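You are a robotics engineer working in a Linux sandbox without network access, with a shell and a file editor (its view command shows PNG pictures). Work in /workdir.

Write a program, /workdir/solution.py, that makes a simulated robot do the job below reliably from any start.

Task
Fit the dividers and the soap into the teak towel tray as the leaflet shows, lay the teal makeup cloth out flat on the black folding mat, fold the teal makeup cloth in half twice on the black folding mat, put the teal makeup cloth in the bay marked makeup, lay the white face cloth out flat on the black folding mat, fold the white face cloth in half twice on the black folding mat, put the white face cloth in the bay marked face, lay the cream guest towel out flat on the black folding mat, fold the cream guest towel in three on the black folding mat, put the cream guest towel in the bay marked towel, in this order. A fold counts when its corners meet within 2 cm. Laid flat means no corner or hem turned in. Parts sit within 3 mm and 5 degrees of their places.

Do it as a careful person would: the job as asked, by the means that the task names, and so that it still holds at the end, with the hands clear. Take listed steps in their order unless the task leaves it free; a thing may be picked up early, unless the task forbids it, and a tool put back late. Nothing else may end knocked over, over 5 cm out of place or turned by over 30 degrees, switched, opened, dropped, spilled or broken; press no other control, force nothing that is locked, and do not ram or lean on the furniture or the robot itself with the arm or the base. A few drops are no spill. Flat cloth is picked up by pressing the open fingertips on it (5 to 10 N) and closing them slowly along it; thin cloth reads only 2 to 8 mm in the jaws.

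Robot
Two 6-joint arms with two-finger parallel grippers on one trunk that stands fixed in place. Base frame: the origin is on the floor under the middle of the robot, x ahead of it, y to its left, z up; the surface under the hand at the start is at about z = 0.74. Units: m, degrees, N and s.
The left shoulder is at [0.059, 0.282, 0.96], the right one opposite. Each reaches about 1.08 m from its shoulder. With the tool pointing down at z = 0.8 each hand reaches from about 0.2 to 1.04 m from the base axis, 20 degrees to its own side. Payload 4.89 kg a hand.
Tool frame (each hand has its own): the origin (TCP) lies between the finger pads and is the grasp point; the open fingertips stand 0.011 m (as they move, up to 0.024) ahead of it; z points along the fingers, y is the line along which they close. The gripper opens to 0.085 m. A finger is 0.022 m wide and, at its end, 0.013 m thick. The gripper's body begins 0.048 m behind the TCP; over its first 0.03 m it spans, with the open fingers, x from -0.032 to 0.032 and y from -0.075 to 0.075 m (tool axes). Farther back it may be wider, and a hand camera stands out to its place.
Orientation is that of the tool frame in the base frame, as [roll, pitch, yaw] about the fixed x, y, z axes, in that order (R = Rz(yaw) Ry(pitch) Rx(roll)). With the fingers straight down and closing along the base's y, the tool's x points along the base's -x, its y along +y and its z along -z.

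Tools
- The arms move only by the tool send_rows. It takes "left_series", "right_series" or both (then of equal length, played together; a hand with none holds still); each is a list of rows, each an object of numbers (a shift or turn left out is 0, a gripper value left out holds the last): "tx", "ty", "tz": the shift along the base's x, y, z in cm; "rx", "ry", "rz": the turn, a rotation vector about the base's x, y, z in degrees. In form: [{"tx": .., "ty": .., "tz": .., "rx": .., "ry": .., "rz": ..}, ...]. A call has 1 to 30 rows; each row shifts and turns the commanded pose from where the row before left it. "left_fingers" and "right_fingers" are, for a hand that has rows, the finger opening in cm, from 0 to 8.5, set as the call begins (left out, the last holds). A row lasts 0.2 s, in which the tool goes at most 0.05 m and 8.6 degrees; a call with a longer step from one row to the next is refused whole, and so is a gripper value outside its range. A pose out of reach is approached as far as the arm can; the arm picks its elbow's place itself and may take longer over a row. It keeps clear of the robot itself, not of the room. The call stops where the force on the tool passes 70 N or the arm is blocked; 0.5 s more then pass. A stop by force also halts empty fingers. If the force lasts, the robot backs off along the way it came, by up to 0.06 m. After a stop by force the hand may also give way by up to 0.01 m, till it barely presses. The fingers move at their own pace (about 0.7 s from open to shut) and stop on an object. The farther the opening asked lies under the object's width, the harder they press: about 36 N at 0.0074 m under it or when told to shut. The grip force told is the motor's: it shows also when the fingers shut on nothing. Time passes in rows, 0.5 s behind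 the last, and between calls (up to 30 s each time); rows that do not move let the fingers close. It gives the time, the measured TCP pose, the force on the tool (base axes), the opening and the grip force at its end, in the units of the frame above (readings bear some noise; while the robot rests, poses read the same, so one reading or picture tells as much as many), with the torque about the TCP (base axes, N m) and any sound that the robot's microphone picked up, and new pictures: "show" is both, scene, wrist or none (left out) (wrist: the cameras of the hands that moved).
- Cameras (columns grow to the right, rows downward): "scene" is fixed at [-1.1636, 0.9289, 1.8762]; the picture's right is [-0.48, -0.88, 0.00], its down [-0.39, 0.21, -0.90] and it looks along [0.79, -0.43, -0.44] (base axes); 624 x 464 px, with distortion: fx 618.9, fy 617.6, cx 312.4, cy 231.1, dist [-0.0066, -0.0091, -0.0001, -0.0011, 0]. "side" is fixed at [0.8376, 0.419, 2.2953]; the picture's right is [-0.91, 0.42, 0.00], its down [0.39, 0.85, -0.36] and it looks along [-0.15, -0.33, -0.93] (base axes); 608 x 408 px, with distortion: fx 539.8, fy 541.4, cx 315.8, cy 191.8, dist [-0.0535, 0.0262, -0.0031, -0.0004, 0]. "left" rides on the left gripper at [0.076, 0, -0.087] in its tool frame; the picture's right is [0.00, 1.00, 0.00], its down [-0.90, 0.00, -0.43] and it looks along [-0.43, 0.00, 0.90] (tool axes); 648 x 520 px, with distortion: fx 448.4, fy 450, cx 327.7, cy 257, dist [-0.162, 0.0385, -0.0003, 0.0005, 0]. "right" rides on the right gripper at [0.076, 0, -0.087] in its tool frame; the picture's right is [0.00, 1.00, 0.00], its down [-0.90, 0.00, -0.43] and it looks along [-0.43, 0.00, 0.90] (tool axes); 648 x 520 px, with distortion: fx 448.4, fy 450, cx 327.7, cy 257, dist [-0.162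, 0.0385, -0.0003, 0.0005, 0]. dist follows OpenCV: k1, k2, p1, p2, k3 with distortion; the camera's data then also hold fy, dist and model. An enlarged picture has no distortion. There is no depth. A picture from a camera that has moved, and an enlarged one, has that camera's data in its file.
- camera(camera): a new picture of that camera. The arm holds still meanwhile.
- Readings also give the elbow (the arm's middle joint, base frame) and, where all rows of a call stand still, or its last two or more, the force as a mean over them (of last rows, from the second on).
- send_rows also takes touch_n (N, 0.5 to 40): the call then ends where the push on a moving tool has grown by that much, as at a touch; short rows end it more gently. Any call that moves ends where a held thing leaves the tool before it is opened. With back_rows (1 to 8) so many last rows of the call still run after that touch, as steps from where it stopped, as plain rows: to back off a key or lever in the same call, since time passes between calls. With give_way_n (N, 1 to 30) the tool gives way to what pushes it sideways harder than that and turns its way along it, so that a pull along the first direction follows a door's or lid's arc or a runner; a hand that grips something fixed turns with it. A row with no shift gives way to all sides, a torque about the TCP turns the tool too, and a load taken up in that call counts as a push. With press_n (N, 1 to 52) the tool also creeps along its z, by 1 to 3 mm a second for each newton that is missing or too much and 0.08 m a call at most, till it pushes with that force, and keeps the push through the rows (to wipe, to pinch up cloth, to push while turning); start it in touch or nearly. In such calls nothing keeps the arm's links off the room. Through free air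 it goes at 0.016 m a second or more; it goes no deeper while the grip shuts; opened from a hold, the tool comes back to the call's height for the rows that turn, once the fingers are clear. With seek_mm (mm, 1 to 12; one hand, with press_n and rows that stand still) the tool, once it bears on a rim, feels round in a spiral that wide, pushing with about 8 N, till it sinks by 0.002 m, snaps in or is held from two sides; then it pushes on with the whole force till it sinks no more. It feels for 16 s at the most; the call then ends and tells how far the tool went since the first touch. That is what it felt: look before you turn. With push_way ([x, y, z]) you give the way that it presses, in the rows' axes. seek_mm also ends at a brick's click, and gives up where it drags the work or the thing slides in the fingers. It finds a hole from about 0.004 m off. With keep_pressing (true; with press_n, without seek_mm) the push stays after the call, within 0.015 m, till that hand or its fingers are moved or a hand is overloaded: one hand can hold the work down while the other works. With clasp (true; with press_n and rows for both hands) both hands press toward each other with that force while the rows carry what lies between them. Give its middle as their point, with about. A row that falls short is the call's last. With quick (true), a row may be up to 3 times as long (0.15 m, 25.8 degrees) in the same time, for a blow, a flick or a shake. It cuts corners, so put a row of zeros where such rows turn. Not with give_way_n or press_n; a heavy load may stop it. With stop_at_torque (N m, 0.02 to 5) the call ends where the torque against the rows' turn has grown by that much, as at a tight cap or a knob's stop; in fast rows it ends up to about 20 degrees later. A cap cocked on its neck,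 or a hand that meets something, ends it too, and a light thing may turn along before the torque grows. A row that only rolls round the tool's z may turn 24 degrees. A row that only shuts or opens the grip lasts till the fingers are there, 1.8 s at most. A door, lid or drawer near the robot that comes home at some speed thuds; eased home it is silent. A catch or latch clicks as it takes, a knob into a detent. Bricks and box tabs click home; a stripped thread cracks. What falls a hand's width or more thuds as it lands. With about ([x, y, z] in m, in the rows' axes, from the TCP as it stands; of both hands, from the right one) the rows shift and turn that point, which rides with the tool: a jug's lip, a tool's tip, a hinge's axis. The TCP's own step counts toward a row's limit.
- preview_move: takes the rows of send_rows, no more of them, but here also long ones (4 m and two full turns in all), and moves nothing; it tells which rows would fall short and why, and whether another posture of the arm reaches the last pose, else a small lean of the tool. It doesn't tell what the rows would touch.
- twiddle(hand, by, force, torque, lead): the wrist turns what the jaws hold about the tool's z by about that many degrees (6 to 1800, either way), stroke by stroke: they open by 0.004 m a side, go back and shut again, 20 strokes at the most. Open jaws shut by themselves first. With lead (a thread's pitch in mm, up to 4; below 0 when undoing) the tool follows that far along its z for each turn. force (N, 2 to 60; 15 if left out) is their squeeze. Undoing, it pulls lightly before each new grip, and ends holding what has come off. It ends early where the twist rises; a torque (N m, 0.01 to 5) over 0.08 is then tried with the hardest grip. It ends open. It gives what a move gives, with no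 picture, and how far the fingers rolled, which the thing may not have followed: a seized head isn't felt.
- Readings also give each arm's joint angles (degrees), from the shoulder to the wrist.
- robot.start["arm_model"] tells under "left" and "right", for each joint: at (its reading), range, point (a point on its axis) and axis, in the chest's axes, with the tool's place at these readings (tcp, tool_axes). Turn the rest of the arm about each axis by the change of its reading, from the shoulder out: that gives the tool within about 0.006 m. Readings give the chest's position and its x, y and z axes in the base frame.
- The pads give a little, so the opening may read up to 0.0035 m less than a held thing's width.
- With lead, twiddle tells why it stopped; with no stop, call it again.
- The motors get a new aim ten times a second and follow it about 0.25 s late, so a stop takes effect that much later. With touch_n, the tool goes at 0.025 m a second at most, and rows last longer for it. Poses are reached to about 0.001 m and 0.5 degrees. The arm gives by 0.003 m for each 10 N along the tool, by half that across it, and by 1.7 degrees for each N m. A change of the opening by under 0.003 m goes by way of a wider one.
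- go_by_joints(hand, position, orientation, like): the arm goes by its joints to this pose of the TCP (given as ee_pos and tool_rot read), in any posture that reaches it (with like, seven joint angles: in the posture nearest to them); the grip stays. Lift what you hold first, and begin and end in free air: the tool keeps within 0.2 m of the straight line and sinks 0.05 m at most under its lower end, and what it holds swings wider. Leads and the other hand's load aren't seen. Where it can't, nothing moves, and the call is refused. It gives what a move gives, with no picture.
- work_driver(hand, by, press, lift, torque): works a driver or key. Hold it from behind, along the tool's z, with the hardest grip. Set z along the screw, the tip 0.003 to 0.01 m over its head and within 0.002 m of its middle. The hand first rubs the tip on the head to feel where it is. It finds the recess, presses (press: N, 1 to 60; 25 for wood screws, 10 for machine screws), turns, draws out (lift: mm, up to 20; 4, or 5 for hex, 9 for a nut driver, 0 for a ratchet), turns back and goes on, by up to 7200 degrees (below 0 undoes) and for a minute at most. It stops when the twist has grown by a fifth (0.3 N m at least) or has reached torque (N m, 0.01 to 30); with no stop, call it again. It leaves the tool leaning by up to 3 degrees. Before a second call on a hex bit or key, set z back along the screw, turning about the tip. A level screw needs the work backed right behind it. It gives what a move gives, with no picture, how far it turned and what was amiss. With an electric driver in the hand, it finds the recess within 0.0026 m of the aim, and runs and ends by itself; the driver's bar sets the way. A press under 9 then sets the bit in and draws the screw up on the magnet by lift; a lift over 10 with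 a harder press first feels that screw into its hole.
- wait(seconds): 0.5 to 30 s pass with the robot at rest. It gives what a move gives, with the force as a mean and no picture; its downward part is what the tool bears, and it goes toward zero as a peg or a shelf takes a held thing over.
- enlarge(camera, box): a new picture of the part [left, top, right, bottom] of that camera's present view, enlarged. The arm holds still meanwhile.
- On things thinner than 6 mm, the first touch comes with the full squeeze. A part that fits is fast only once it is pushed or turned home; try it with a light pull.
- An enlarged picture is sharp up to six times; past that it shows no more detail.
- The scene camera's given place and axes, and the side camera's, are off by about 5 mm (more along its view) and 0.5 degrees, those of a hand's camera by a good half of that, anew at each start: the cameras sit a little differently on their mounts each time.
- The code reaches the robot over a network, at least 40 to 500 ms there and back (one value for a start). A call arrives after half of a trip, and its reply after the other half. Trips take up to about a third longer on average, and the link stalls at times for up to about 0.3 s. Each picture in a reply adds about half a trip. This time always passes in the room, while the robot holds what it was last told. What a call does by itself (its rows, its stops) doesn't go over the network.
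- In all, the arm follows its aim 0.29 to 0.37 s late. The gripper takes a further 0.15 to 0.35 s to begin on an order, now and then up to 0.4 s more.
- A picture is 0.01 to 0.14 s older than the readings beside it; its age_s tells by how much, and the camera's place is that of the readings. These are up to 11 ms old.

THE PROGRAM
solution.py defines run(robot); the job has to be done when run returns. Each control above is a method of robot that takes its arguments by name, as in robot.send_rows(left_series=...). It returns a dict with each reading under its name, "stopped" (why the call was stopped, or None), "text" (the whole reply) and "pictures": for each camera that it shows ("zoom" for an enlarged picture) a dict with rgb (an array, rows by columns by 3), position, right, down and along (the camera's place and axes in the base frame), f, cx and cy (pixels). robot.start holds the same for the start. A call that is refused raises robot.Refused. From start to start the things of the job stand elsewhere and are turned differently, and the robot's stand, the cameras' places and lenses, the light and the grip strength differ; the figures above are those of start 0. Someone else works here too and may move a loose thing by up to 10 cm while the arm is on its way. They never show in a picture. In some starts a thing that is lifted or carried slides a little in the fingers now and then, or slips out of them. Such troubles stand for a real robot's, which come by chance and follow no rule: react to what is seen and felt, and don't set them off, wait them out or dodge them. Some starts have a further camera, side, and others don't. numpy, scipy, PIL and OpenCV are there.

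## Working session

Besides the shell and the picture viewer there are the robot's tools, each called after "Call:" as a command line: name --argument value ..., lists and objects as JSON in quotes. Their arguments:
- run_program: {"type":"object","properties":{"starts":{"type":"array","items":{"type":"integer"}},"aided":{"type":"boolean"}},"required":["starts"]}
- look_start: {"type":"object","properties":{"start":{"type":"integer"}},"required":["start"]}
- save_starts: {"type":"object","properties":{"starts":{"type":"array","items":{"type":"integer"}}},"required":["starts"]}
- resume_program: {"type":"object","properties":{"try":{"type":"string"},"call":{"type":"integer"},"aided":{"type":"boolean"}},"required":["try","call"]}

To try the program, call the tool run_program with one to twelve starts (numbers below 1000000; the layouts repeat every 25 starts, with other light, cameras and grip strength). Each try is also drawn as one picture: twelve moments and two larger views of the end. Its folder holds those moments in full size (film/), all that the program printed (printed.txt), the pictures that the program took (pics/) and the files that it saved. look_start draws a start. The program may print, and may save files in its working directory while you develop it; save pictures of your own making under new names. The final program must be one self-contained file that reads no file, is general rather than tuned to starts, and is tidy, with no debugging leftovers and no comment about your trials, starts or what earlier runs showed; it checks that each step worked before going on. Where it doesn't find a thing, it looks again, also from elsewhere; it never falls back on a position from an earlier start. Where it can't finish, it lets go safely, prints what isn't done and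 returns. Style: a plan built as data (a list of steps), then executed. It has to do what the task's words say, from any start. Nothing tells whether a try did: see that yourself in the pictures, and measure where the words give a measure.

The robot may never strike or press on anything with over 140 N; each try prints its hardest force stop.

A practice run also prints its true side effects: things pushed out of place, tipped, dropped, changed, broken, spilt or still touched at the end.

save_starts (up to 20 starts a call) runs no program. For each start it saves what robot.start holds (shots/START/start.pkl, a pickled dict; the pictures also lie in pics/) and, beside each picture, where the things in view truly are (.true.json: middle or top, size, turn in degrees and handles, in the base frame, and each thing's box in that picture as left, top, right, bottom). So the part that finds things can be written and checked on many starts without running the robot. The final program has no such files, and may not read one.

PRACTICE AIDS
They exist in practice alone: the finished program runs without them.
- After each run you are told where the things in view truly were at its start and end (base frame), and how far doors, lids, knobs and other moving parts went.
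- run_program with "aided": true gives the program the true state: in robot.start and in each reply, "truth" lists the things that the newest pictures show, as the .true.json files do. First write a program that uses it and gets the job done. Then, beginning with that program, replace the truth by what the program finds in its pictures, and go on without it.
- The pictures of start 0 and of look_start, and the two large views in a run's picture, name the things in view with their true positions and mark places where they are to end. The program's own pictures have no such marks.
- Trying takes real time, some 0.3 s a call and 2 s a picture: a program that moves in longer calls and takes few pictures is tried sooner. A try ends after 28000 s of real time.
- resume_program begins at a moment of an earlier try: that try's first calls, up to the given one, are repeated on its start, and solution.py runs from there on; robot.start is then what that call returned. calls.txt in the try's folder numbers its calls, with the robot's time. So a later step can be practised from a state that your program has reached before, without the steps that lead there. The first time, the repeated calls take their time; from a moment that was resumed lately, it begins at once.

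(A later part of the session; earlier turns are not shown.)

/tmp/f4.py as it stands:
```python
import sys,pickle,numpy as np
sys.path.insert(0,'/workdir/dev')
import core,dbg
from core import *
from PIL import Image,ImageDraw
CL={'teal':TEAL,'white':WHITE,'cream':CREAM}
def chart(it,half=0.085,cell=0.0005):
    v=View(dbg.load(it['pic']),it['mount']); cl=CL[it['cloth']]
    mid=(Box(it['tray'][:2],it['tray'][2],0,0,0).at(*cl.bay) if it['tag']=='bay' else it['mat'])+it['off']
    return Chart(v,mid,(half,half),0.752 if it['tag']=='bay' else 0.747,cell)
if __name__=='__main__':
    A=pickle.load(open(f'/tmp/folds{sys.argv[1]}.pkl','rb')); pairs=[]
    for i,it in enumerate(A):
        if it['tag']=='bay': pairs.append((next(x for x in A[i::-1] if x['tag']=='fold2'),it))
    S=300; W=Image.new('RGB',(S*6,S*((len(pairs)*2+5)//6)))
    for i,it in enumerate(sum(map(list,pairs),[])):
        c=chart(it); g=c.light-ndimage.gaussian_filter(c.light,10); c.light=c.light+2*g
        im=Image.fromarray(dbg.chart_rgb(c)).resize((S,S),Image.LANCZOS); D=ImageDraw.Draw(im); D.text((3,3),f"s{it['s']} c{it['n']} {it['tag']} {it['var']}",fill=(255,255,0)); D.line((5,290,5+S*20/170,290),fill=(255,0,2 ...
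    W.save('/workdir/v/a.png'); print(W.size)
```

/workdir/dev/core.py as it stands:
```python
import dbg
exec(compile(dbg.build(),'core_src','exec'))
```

```bash
cd /workdir; cat /tmp/fk4.py; echo ----; cat /tmp/g3.py; echo ----; cat /tmp/g4.py; echo ---; cat /tmp/g5.py; echo ---; cat tools/states.sh; ls tools
```

```text
import sys,os; sys.path[:0]=['/workdir/dev','/workdir']; os.environ['FAKE']='1'
import fake,solution,core,dbg,glob,numpy as np,truth,time
s=dbg.layout(); T=truth.things(s); m=np.array(T.get('black folding mat',{'top':[.545,.03]})['top'][:2])
def cal(e): e.mat=m
core.Eyes.calibrate=cal
def ft(t): t.tray=core.Box(m+(0.043,-0.38),0,core.TRAY_HALF,core.TABLE,core.TRAY_RIM)
core.TrayWork.find_tray=ft
core.TrayWork.fit=lambda t,p: t.find_tray()
core.Blob.deepest_edge=lambda b,*a:0.0
rng=np.random.default_rng(s); cnt={}
def bay(w,cloth):
    if cloth.name[0]=='w' and not cnt.get('redo'): cnt['redo']=1; cnt[cloth.name]=-2; raise core.Undone('test')
    w.stowed.append(cloth)
core.ClothWork.check_bay=bay
def look(w,cloth,distance=0.5):
    k=cnt[cloth.name]=cnt.get(cloth.name,-1)+1
    t=w.mat; size=np.array(cloth.size); half=size/2; yaw=rng.normal(0,3); off=rng.normal(0,0.006,2); tag=dbg.TAG[0]; side=1 if m[1]<0.03 else -1
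    if k==-1: t=w.tray.at(*cloth.bay); half=np.array([.06,.06])
    elif k==0: t=m+{'t':(-0.04,0.33),'w':(0.17,0.39),'c':(0.27,0.13)}[cloth.name[0]]; half=np.array([0.08,0.06])
    elif k==1: half=np.array([0.07,0.1]); yaw=rng.uniform(0,90)
    elif k==2: half=np.array([0.125,0.06]); off=w.lane(0.03,0.07)-m
    elif k in(3,4): half=half*0.93; off=w.lane(0.03,0.04)-m
    elif tag=='fold1': half=np.array([0.123,0.062]); off=w.lane(0.03,0.06)-m
    elif tag in("fold2","pick","fold3","slid"):
        half,off=(np.array([0.123,0.055]),np.array([0,side*0.108])) if cloth is core.CREAM else (np.array([0.062,0.062]),w.lane(0.03,0.06)-m-0.06*core.X)
    else: off=(w.lane(0.03,0.04)-m)*(0.3 if cloth is core.CREAM else 1); half=half-0.002; yaw/=2
    w.arms.travel({'left':core.lookout('left',t,distance),'right':w.eyes.parked('right')})
    c=core.Chart.__new__(core.Chart); c.cell=0.001; c.origin=t-(0.24,0.36); c.xy=c.origin+0.001*np.moveaxis(np.mgrid[:480,:720],0,-1); c.seen=np.ones((480,720),bool)
    b=c.blobs(c.box(t+off,half,yaw),0.004)[0]; w.places[cloth]=b.middle; return b
core.ClothWork.look=look
r=fake.Fake(s); o=r.send_rows
def sr(**k):
    x=dict(o(**k),stopped=None)
    for h in core.HANDS:
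        if k.get(h+'_fingers')==0: r.s[h+'_grip_width']=x[h+'_grip_width']=0.005
    return x
r.send_rows=sr
t0=time.time(); solution.run(r); L=open('log.txt').read(); print(s,m,'noroute',L.count('no route'),'t',r.s['time_s'],'cpu',round(time.time()-t0))
----
import sys,glob,os,re,pickle,numpy as np
sys.path.insert(0,'/workdir/dev')
import core,dbg
from core import *
pre=sys.argv[1]; S=lambda d:int(d.split('start')[-1].split('_')[0]); out=[]
for d in sorted(glob.glob(f'/workdir/runs/{pre}_*'),key=S):
    n=0; var=''; pm=dbg.picmap(d); cam=0
    for l in open(d+'/log.txt'):
        w=l.split()
        if w and w[0].isdigit():
            n=int(w[0])
            if w[1]=='camera': cam=n
        elif l.startswith('# VAR'): var=','.join(re.findall(r': ([\d.]+)',l)).replace('0.0','')
        elif l.startswith('# CLOTH'): cur=w[2]
        elif l.startswith('# calibrated'): v=[float(x) for x in re.findall(r'-?\d+\.?\d*(?:e-?\d+)?',l)]; mat=np.array(v[:2]); mounts={'left':np.array(v[5:11])/1000,'right':np.array(v[11:17])/1000}
        elif l.startswith('# tray'): tr=[float(x) for x in re.findall(r'-?[\d.]+(?:e-?\d+)?',l)[1:4]]
        elif l.startswith(('# FOLDED','# BAY','# ONCE','# OVER')):
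            f=glob.glob(f'{d}/d*_c{cam}_*.jpg'); f=[x for x in f if '_Z' not in x]
            if f and cam in pm:
                tag=f[0].split('_')[-1][:-4]; off=np.array([float(x) for x in l.split('[')[-1].strip(' ]\n').split()])/1000
                out.append(dict(s=S(d),n=cam,var=var,cloth=cur,kind=w[1],tag=tag,pic=pm[cam],mount=mounts['left' if 'left' in pm[cam] else 'right'],mat=mat,tray=tr,off=off,line=l.strip()))
pickle.dump(out,open(f'/tmp/folds{pre}.pkl','wb')); print(len(out))
----
import sys,pickle,numpy as np
sys.path[:0]=['/workdir/dev','/tmp']
import core,dbg
from core import *
from PIL import Image,ImageDraw
from f4 import CL,chart
A=pickle.load(open(f'/tmp/folds{sys.argv[1]}.pkl','rb')); rows=[]
for i,it in enumerate(A):
    if it['kind']=='BAY' and it['cloth']!='cream':
        back=A[i::-1]; rows.append([next(x for x in back if x['tag']=='fold2'),next(x for x in back if x['tag'] in('fold2','slid')),it])
print(len(rows)); rows=rows[int(sys.argv[2]):int(sys.argv[3])]
S=310; W=Image.new('RGB',(S*6,S*((len(rows)*3+5)//6)))
for i,it in enumerate(sum(rows,[])):
    c=chart(it); g=c.light-ndimage.gaussian_filter(c.light,10); c.light=c.light+2*g
    im=Image.fromarray(dbg.chart_rgb(c)).resize((S,S),Image.LANCZOS); D=ImageDraw.Draw(im); D.text((3,3),f"s{it['s']} c{it['n']} {it['tag']} {it['var']}",fill=(255,255,0)); D.line((5,S-8,5+S*20/170,S-8),fill=(255,0,255),width=3); W.paste(im,(i%6*S,i//6*S))
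W.save('/workdir/v/a.png'); print(W.size)
---
import sys,pickle,numpy as np
sys.path[:0]=['/workdir/dev','/tmp']
import core,dbg
from core import *
from PIL import Image,ImageDraw
from f4 import CL
A=pickle.load(open(f'/tmp/folds{sys.argv[1]}.pkl','rb')); rows=[]
for i,it in enumerate(A):
    if it['kind']=='BAY' and it['cloth']=='cream': rows.append([next(x for x in A[i::-1] if x['tag']=='fold3'),it])
def chart(it):
    v=View(dbg.load(it['pic']),it['mount']); cl=CL[it['cloth']]
    mid=(Box(it['tray'][:2],it['tray'][2],0,0,0).at(*cl.bay) if it['tag']=='bay' else it['mat'])+it['off']
    return Chart(v,mid,(0.15,0.085),0.752 if it['tag']=='bay' else 0.747,0.0005)
w,h=230,406; W=Image.new('RGB',(w*8,h*((len(rows)*2+7)//8)))
for i,it in enumerate(sum(rows,[])):
    c=chart(it); g=c.light-ndimage.gaussian_filter(c.light,10); c.light=c.light+2*g
    im=Image.fromarray(dbg.chart_rgb(c)).resize((w,h),Image.LANCZOS); D=ImageDraw.Draw(im); D.text((3,3),f"s{it['s']} c{it['n']} {it['tag']} y{it['mat'][1]:.2f}",fill=(255,255,0)); D.line((5,h-8,5+w*20/170,h-8),fill=(255,0,255),width=3); W.paste(im,(i%8*w,i//8*h))
W.save('/workdir/v/a.png'); print(W.size)
---
#!/bin/bash
for d in $(ls -d /workdir/runs/$1_* | sort -t t -k4 -n); do echo "== ${d##*_}"; grep -E '^# (STATE|TROUBLE|CLOTH)' $d/log.txt | awk '{ if ($2=="STATE") printf "%s:%d ", substr($3,1,1),$4*100; else if ($2=="CLOTH") printf "\n%s: ", $3; else printf "[%s %s %s] ", $3,$(NF-1),$NF}'; echo; done
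calls.py
crop.py
grid.py
hems.py
last.sh
mont.py
near.py
near2.py
pair.py
seq.py
states.sh
summ.py
tab.py
```

```bash
cd /workdir; for s in 0 1 2 4 6 9 11; do grep -B4 -A1 -E '^# closed' runs/023_start$s/log.txt | grep -A5 -B0 -E "right_fingers': 1.1" | grep -B5 -E 'pinched 0.058' | grep -vE '^--' | sed -E "s/\[[-0-9.,]*\] \[[-0-9,]*\]//; s/np.float64//g" | cut -c1-150 | grep -E "fingers|pinched" ; done | head -80; grep -hE '^# (OVER|VAR)' runs/023_start{0,1,2,4}/log.txt | cut -c1-100 | head -40
```

```text
# VAR {'FOLD_BRUSH': 0.012}
# OVER 0 [20.607 10.228] [131.56  127.818 117.693 126.968] [-80.003  39.791]
# OVER 1 [-2.736  8.529] [120.491 127.263 122.071 124.257] [-69.174  43.31 ]
# OVER 2 [-3.257  9.993] [117.955 126.982 125.442 123.743] [-69.406  43.67 ]
# VAR {'FOLD_BRUSH': 0.0105}
# OVER 0 [17.888  8.795] [129.207 121.19  129.059 130.604] [-72.682  38.646]
# OVER 1 [-5.691  9.623] [129.58  123.852 133.91  126.588] [-64.118  42.037]
# OVER 2 [-1.831  9.651] [127.554 126.585 136.367 125.286] [-63.904  41.397]
# VAR {'FOLD_BRUSH': 0.008}
# OVER 0 [16.934  1.73 ] [131.377 129.841 121.381 125.716] [-74.683 -28.533]
# OVER 1 [-9.318  0.831] [129.314 129.307 120.899 123.796] [-67.591 -26.326]
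# OVER 2 [-2.895  2.444] [126.887 131.149 120.863 123.236] [-69.373 -26.997]
# VAR {'FOLD_BRUSH': 0.0115}
# OVER 0 [ 7.336 -6.922] [129.923 124.851 125.189 125.861] [-66.72  -31.755]
# VAR {'FOLD_BRUSH': 0.01}
# OVER 0 [ 5.405 11.347] [123.657 125.006 136.174 124.231] [-70.442  58.795]
# OVER 1 [-0.626 -1.31 ] [124.497 127.218 129.272 121.778] [-65.846  58.319]
# VAR {'FOLD_BRUSH': 0.012}
# OVER 0 [14.893 11.709] [127.206 121.316 129.932 126.355] [-78.432  57.832]
# OVER 1 [0.078 6.184] [121.551 125.335 131.03  124.104] [-69.396  58.086]
# VAR {'FOLD_BRUSH': 0.0115}
# OVER 0 [4.097 9.005] [122.019 126.673 127.96  127.426] [-70.281  39.764]
# OVER 1 [ 2.804 -1.194] [124.26  131.966 122.651 124.439] [-65.677  39.374]
# VAR {'FOLD_BRUSH': 0.01}
# OVER 0 [15.182 22.379] [127.007 124.018 127.909 126.886] [-82.186  40.625]
# OVER 1 [2.654 3.53 ] [120.647 123.022 124.417 126.824] [-69.15   40.339]
```

```bash
cd /workdir; grep -hE '^# FOLDED' runs/02[23]_start*/log.txt | awk '$3 ~ /^\[2[0-9][0-9]/' | cut -c1-170 | awk 'NR%1==0' | sed -E 's/\.[0-9]+//g' | head -50; cat /tmp/fk5.py | diff - /tmp/fk4.py; sed -n 1,60p dev/fake.py
```

```text
# FOLDED [247 116 248  106] [274 269] [7 0 5 4] [8 0 4 0] 0 [-19 116]
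# FOLDED [247 116 248  107] [275 269] [7 1 5  4] [8 0 4 0] 0 [-18 116]
# FOLDED [252 120 252  99] [273 277] [16  3  7   1] [ 2 17  8  2] 0 [-24 -88]
# FOLDED [252 122 253  101] [274 277] [15  3  7  1 ] [ 3 15  6  3] 0 [-23  -87]
# FOLDED [249 110 252 115] [276 273] [3 2 1 1] [3 0 4  0] 0 [ -9 125]
# FOLDED [248 110 252 115] [276 273] [3 2 1 1] [2 0 4 0] 0 [ -9 125]
# FOLDED [254 107 247  109] [274 272] [4 2 4 1] [0 2 0 2] 0 [  7 109]
# FOLDED [254 107 247 109] [273 272] [4  1 4 0] [0  2 0 2] 0 [  7 109]
# FOLDED [247 129 250 105] [270 279] [4  1 3 3 ] [1 7 4 3] 0 [  10 -110]
# FOLDED [247 129 250 105] [270 279] [4 2 3 2] [1 6 4 2] 0 [  10 -110]
# FOLDED [249 117 247 109] [267 278] [5 2 1 1] [4 2 0 0] 0 [-13 119]
# FOLDED [246 117  248 109 ] [269 275] [5 1  2 1] [4 3 0 0] 0 [-11 118]
# FOLDED [244 125 245 101] [275 263] [9 3 4 2] [1 6  3  2 ] 0 [  7 108]
# FOLDED [244 126 245 102 ] [275 264] [9 3  3 3] [1 6  3 2] 0 [  6 109]
# FOLDED [247  109 249 110] [268 275] [7 1 3 1] [2 2 1 4] 0 [ -4  114]
# FOLDED [247 109 249 110 ] [267  275] [6 1 3 1] [2 2 1 4] 0 [ -3 114]
# FOLDED [253 105 247 110] [269 276] [1 2 1  1] [0 0 1 4] 0 [ -9 115]
# FOLDED [250 103 247 109] [269 272] [1 2 2 1] [1 0 1 4] 0 [ -9  115]
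# FOLDED [254 109 249 106] [272  275] [3 3 3 0 ] [0 6 2 1] 0 [  20 -116  ]
# FOLDED [253 110 249 106] [272 275] [2 3 3 0] [0 6 3 1] 0 [  20  -116]
29,33c29
<     mask=c.box(t+off,half,yaw)
<     if 5<=k<=9 and tag not in('fold1','fold2','fold3','pick','slid'):
<         d=c.xy-(t+off); u=d@core.way(yaw); v=d@core.way(yaw+90); sg=[(1,1),(1,-1),(-1,1),(-1,-1)][(s+len(cnt))%4]
<         mask&=(sg[0]*u+sg[1]*v<half.sum()-0.014)
<     b=c.blobs(mask,0.004)[0]; w.places[cloth]=b.middle; return b
---
>     b=c.blobs(c.box(t+off,half,yaw),0.004)[0]; w.places[cloth]=b.middle; return b
"""kinematic stand-in to catch Python errors before a real try"""
import pickle,numpy as np,glob,dbg,json
from scipy.spatial.transform import Rotation as R
class Fake:
    class Refused(Exception): pass
    def __init__(s,st,pics=()):
        s.start=pickle.load(open(f'/workdir/shots/{st}/start.pkl','rb')); s.s={k:v for k,v in s.start.items() if k!='pictures'}
        s.start['truth']=[t for f in glob.glob(f'/workdir/shots/{st}/pics/*.true.json') for t in json.load(open(f))['things']]
        s.pics=list(pics); s.i=0; s.s['text']=''
    def send_rows(s,**k):
        for h in('left','right'):
            rows=k.get(h+'_series',[]); assert len(rows)<=30
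            p=np.array(s.s[h+'_ee_pos']); Q=R.from_euler('xyz',s.s[h+'_tool_rot'],degrees=True)
            for r in rows:
                t=np.array([r['tx'],r['ty'],r['tz']])/100; w=np.array([r['rx'],r['ry'],r['rz']])
                assert np.linalg.norm(t)<=0.05*(3 if k.get('quick') else 1) and np.linalg.norm(w)<=8.6*(3 if k.get('quick') else 1),(t,w)
                p=p+t; Q=R.from_rotvec(w,degrees=True)*Q
            if h+'_fingers' in k: assert rows; s.s[h+'_grip_width']=max(k[h+'_fingers']/100,0.002)
            s.s[h+'_ee_pos']=p.round(4).tolist(); s.s[h+'_tool_rot']=Q.as_euler('xyz',degrees=True).tolist()
        s.s['time_s']=round(s.s['time_s']+0.8+0.2*len(k.get('left_series',k.get('right_series'))),1)
        return dict(s.s,stopped='as much as was asked' if 'touch_n' in k else None)
    def camera(s,camera):
        p=dbg.load(s.pics[s.i%len(s.pics)]); s.i+=1
        return dict(pictures={camera:p},stopped=None,text='')
```

```bash
cd /workdir; for s in 0 1 2 4 6 9 11 14 19; do grep -B4 -E '^# pinched 0.058' runs/023_start$s/log.txt | grep -E "fingers" | sed -E "s/.*fingers': ([0-9.]+).* w([0-9.]+) g([0-9.-]+).*/\1:\2:\3/" | paste -sd' ' ; done | cut -c1-400; /tmp/g5.py 2>/dev/null; python /tmp/g5.py 023
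```

```text
196 t=419.3 (5) 4 {'right_fingers': np.float64(2.67), 'press_n': 7} R [0.6647,0.0535,0.7684] [177,0,-86] F[1.8,-0.7,8.1] w0.0253 g0.7  197 t=421.7 (9) 4 {'right_fingers': np.float64(1.1), 'press_n': 7} R [0.6578,0.0524,0.7694] [178,0,-86] F[4.9,-0.6,7.3] w0.009 g14.8  0:0.0058:27.4 330 t=688.4 (5) 4 {'right_fingers': np.float64(2.67), 'press_n': 7} R [0.5488,-0.0271,0.7692] [177,0,-92] F[2.5,-0.7,
224 t=449.4 (6) 4 {'right_fingers': np.float64(2.67), 'press_n': 7} R [0.5973,0.2529,0.7688] [177,0,-94] F[-0.2,-1.4,9.7] w0.0238 g1.1  225 t=451.5 (9) 4 {'right_fingers': np.float64(1.1), 'press_n': 7} R [0.5913,0.2523,0.77] [177,0,-94] F[4.1,-0.1,7.0] w0.0135 g13.8  0:0.0101:33.4 0:0.0039:9.8 0.44:0.0048:1.6 0:0.0037:34.4 544 t=1172.4 (6) 4 {'right_fingers': np.float64(2.67), 'press_n': 7} R [0.
245 t=501.6 (5) 4 {'right_fingers': np.float64(2.67), 'press_n': 7} R [0.6047,-0.1618,0.7689] [177,0,-90] F[2.0,0.6,8.0] w0.026 g1.7  246 t=503.8 (7) 4 {'right_fingers': np.float64(1.1), 'press_n': 7} R [0.597,-0.1616,0.7699] [178,0,-90] F[2.4,-0.3,6.7] w0.0112 g3.8  0:0.0081:25.7 0:0.0035:13.4 0.4:0.004:2.9 0:0.0031:35.2 581 t=1277.0 (5) 4 {'right_fingers': np.float64(2.67), 'press_n': 7} R [0.71
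211 t=489.3 (5) 4 {'right_fingers': np.float64(2.67), 'press_n': 7} R [0.6027,-0.0295,0.7688] [177,0,-90] F[2.5,0.0,6.5] w0.024 g0.6  212 t=491.8 (10) 4 {'right_fingers': np.float64(1.1), 'press_n': 7} R [0.5954,-0.0299,0.7697] [177,0,-89] F[2.3,0.5,7.2] w0.0103 g6.3  0:0.0039:38.8 311 t=736.0 (5) 4 {'right_fingers': np.float64(2.67), 'press_n': 7} R [0.5986,-0.0302,0.7687] [177,0,-89] F[1.8,-0.7,
238 t=581.0 (8) 4 {'right_fingers': np.float64(2.67), 'press_n': 7} R [0.6027,0.0332,0.7688] [177,0,-88] F[2.4,-0.4,8.7] w0.0245 g0.7  239 t=582.9 (6) 4 {'right_fingers': np.float64(1.1), 'press_n': 7} R [0.5951,0.033,0.7697] [177,0,-87] F[3.5,1.8,8.3] w0.012 g6.4  0:0.0074:19.1 363 t=903.0 (4) 4 {'right_fingers': np.float64(2.67), 'press_n': 7} R [0.598,0.0298,0.7686] [177,0,-89] F[2.2,0.1,6.6] w
162 t=325.2 (6) 4 {'right_fingers': np.float64(2.67), 'press_n': 7} R [0.605,0.062,0.7685] [177,0,-90] F[3.2,0.4,7.7] w0.0271 g1.6  163 t=326.8 (5) 4 {'right_fingers': np.float64(1.1), 'press_n': 7} R [0.5973,0.0623,0.7703] [177,0,-90] F[3.6,-1.7,7.7] w0.0099 g8.2  0:0.0068:28.3 289 t=593.6 (4) 4 {'right_fingers': np.float64(2.67), 'press_n': 7} R [0.5958,0.0617,0.7685] [177,0,-88] F[2.5,-0.2,7.6]
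167 t=356.4 (6) 4 {'right_fingers': np.float64(2.67), 'press_n': 7} R [0.4528,-0.0294,0.7691] [177,0,-90] F[2.6,-0.4,9.7] w0.0242 g1.6  168 t=358.1 (6) 4 {'right_fingers': np.float64(1.1), 'press_n': 7} R [0.4454,-0.0289,0.77] [177,0,-90] F[3.7,0.7,6.2] w0.0099 g1.6  0:0.0039:28.3 286 t=629.6 (5) 4 {'right_fingers': np.float64(2.67), 'press_n': 7} R [0.4504,-0.029,0.769] [177,0,-91] F[3.3,-0.2,7.2
283 t=651.9 (4) 4 {'right_fingers': np.float64(2.67), 'press_n': 7} R [0.616,-0.0536,0.768] [-177,0,-94] F[-2.6,-0.2,8.6] w0.0262 g0.4  284 t=653.5 (6) 4 {'right_fingers': np.float64(1.1), 'press_n': 7} R [0.6228,-0.0536,0.7691] [-177,0,-94] F[-4.9,0.3,6.0] w0.0151 g17.6  0:0.0085:29.8 0:0.0061:12.4 0.66:0.0065:0.4 0:0.0032:30.6
199 t=422.4 (8) 4 {'right_fingers': np.float64(2.67), 'press_n': 7} R [0.6035,0.0638,0.769] [177,0,-90] F[2.9,-0.7,7.1] w0.0258 g2.3  200 t=424.0 (7) 4 {'right_fingers': np.float64(1.1), 'press_n': 7} R [0.595,0.0634,0.7699] [177,0,-90] F[3.3,-0.3,4.6] w0.0111 g4.4  0:0.0042:43.5 375 t=825.9 (6) 4 {'right_fingers': np.float64(2.67), 'press_n': 7} R [0.5993,0.065,0.7689] [177,0,-89] F[1.5,-1.7,9.7]
(1840, 1218)
```

View /workdir/v/a.png

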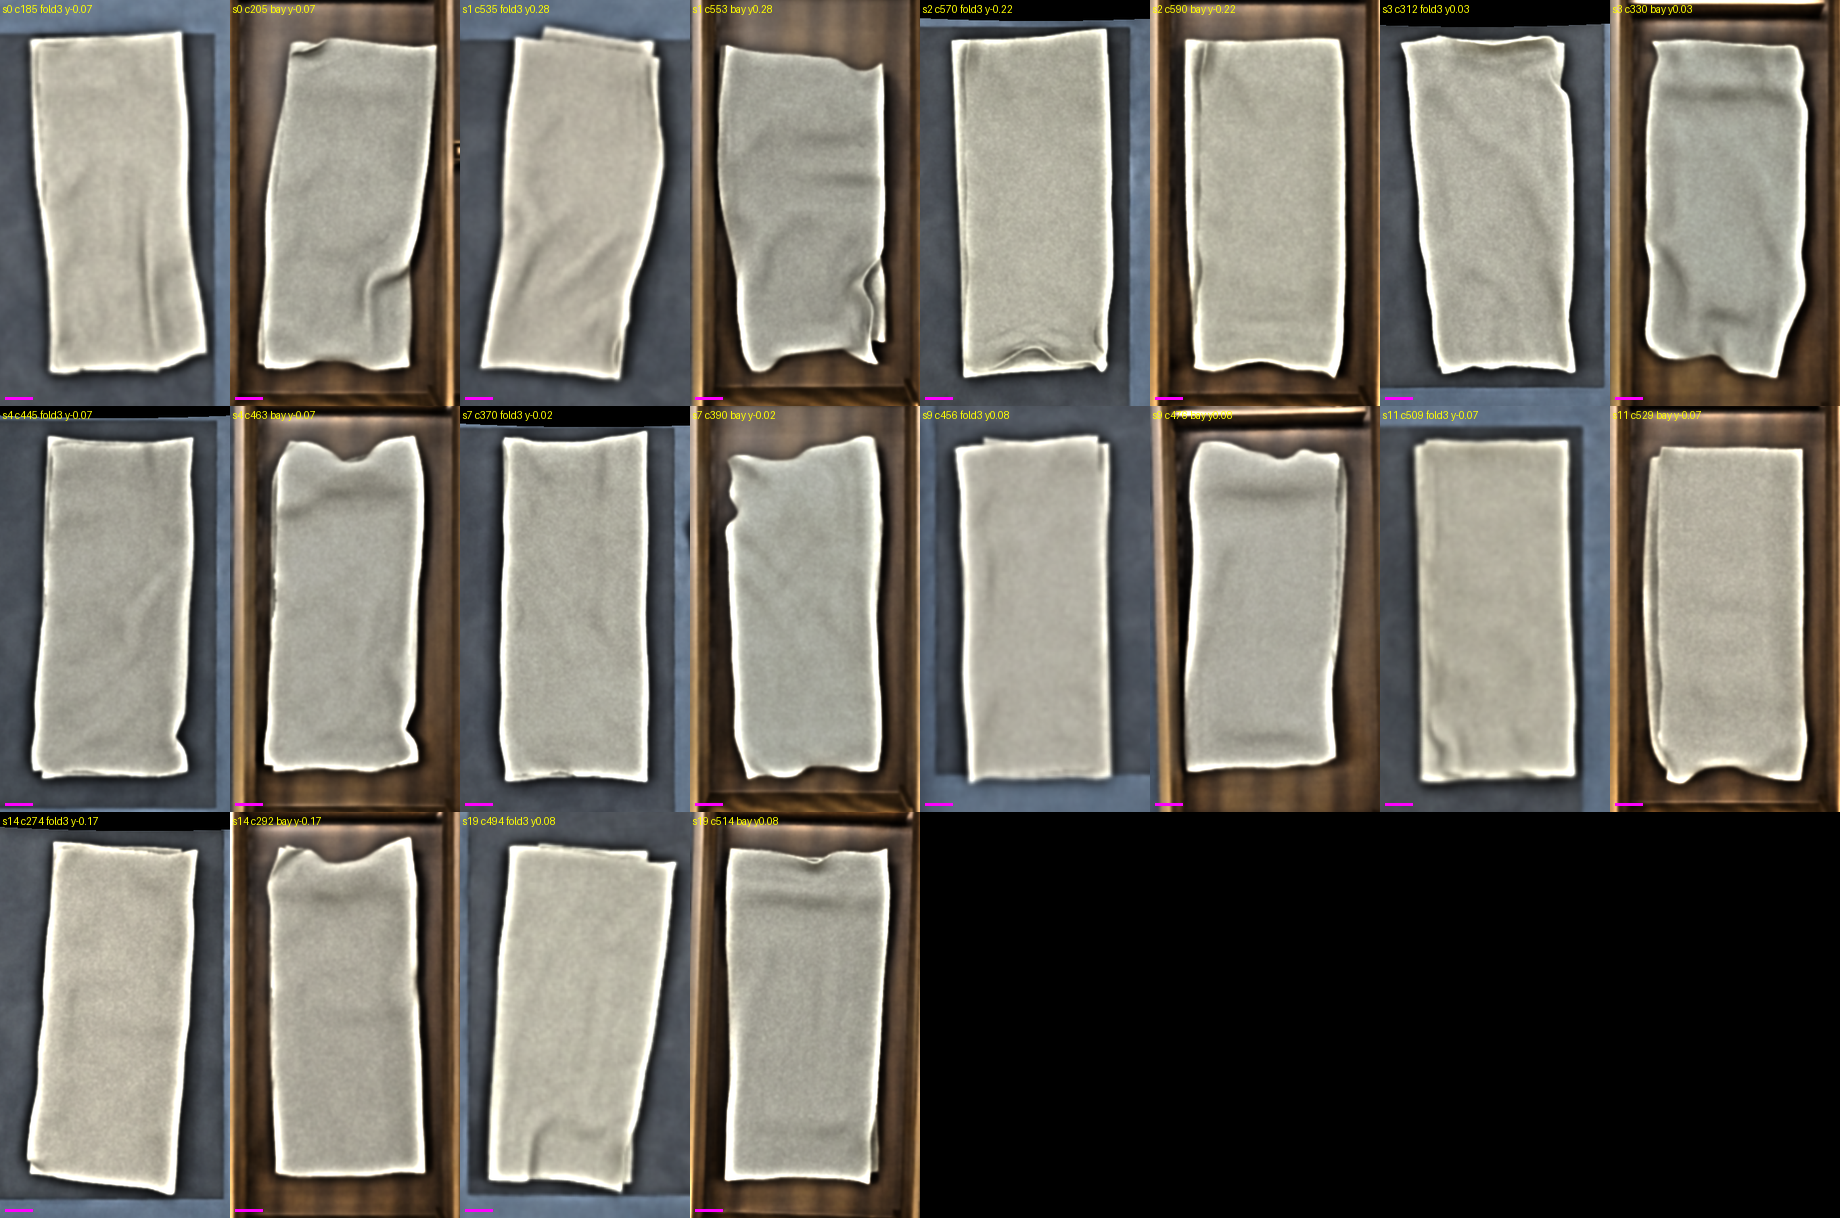

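```bash
cd /workdir; grep -n "turned" dev/old_p5g.txt dev/old_p5f.txt | cut -c1-200; for s in 0 1 2 3 4 6 7 9 11 14 19; do grep -E '^# (TURNED|STATE)' runs/023_start$s/log.txt | grep -A1 -E 'TURNED.*True' | sed -E 's/\.[0-9]+//g' | awk '/TURNED/{printf "%s => ", $0} /STATE/{n=split($0,a,"["); print $3, a[5], a[7]}' ; done | cut -c1-140 | head -50
```

```text
# TURNED [False  True False False] 0 => whole 0  2 1 1]  99 97 86   97]
# TURNED [ True False False False] 0 => whole 11  2  3  1]  150  92  81  99]
# TURNED [ True False False False] 0 => whole  5  3 17  0]  109 110  134  67]
# TURNED [ True False False False] 0 => whole 5 3 3 2 ]  138 112 104  59]
# TURNED [False  True False False] 0 => whole  8  0  2 11]  150  72  96 135]
# TURNED [ True False False  True] 0 => whole 4 7 4 7]   99 138 111 132]
# TURNED [ True False False False] 0 => whole 7 0 6 9]  129  80 149 111]
# TURNED [ True False False False] 0 => whole  3 11  6  0]  104 138 165 173]
# TURNED [ True False False False] 0 => whole  1  7 11 11]  168  114 120 120]
# TURNED [ True False False  True] 0 => whole 6 3 0 6]  108 104 136 124]
# TURNED [False False False  True] 0 => whole 5 1 6 4]  136  90 142 110]
# TURNED [ True False False False] 0 => whole 0 8 3 4]   90 138  86 113]
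# TURNED [False False False  True] 0 => whole 3 2 5 1]  102 103 148  110 ]
# TURNED [ True False False False] 0 => whole 0 4 2 6 ]   95 148  106  91]
# TURNED [False False  True False] 0 => whole  8 12  9 10]  126 130 103 120]
# TURNED [ True False False False] 0 => whole 4 5 0 8 ]   95 142  97 139]
# TURNED [False  True False False] 0 => whole  3  5 12  0]  123  86  96  92]
# TURNED [False False  True False] 0 => whole 2   9 3 5]  55 90 92 99]
# TURNED [False  True False False] 0 => whole  4 10   0  3]   99 135  86 111]
# TURNED [False False False  True] 0 => whole  2  7  0 13]  100  131  94   74 ]
# TURNED [False False  True  True] 0 => whole 4 3 1  7]  112   87 108 104]
```

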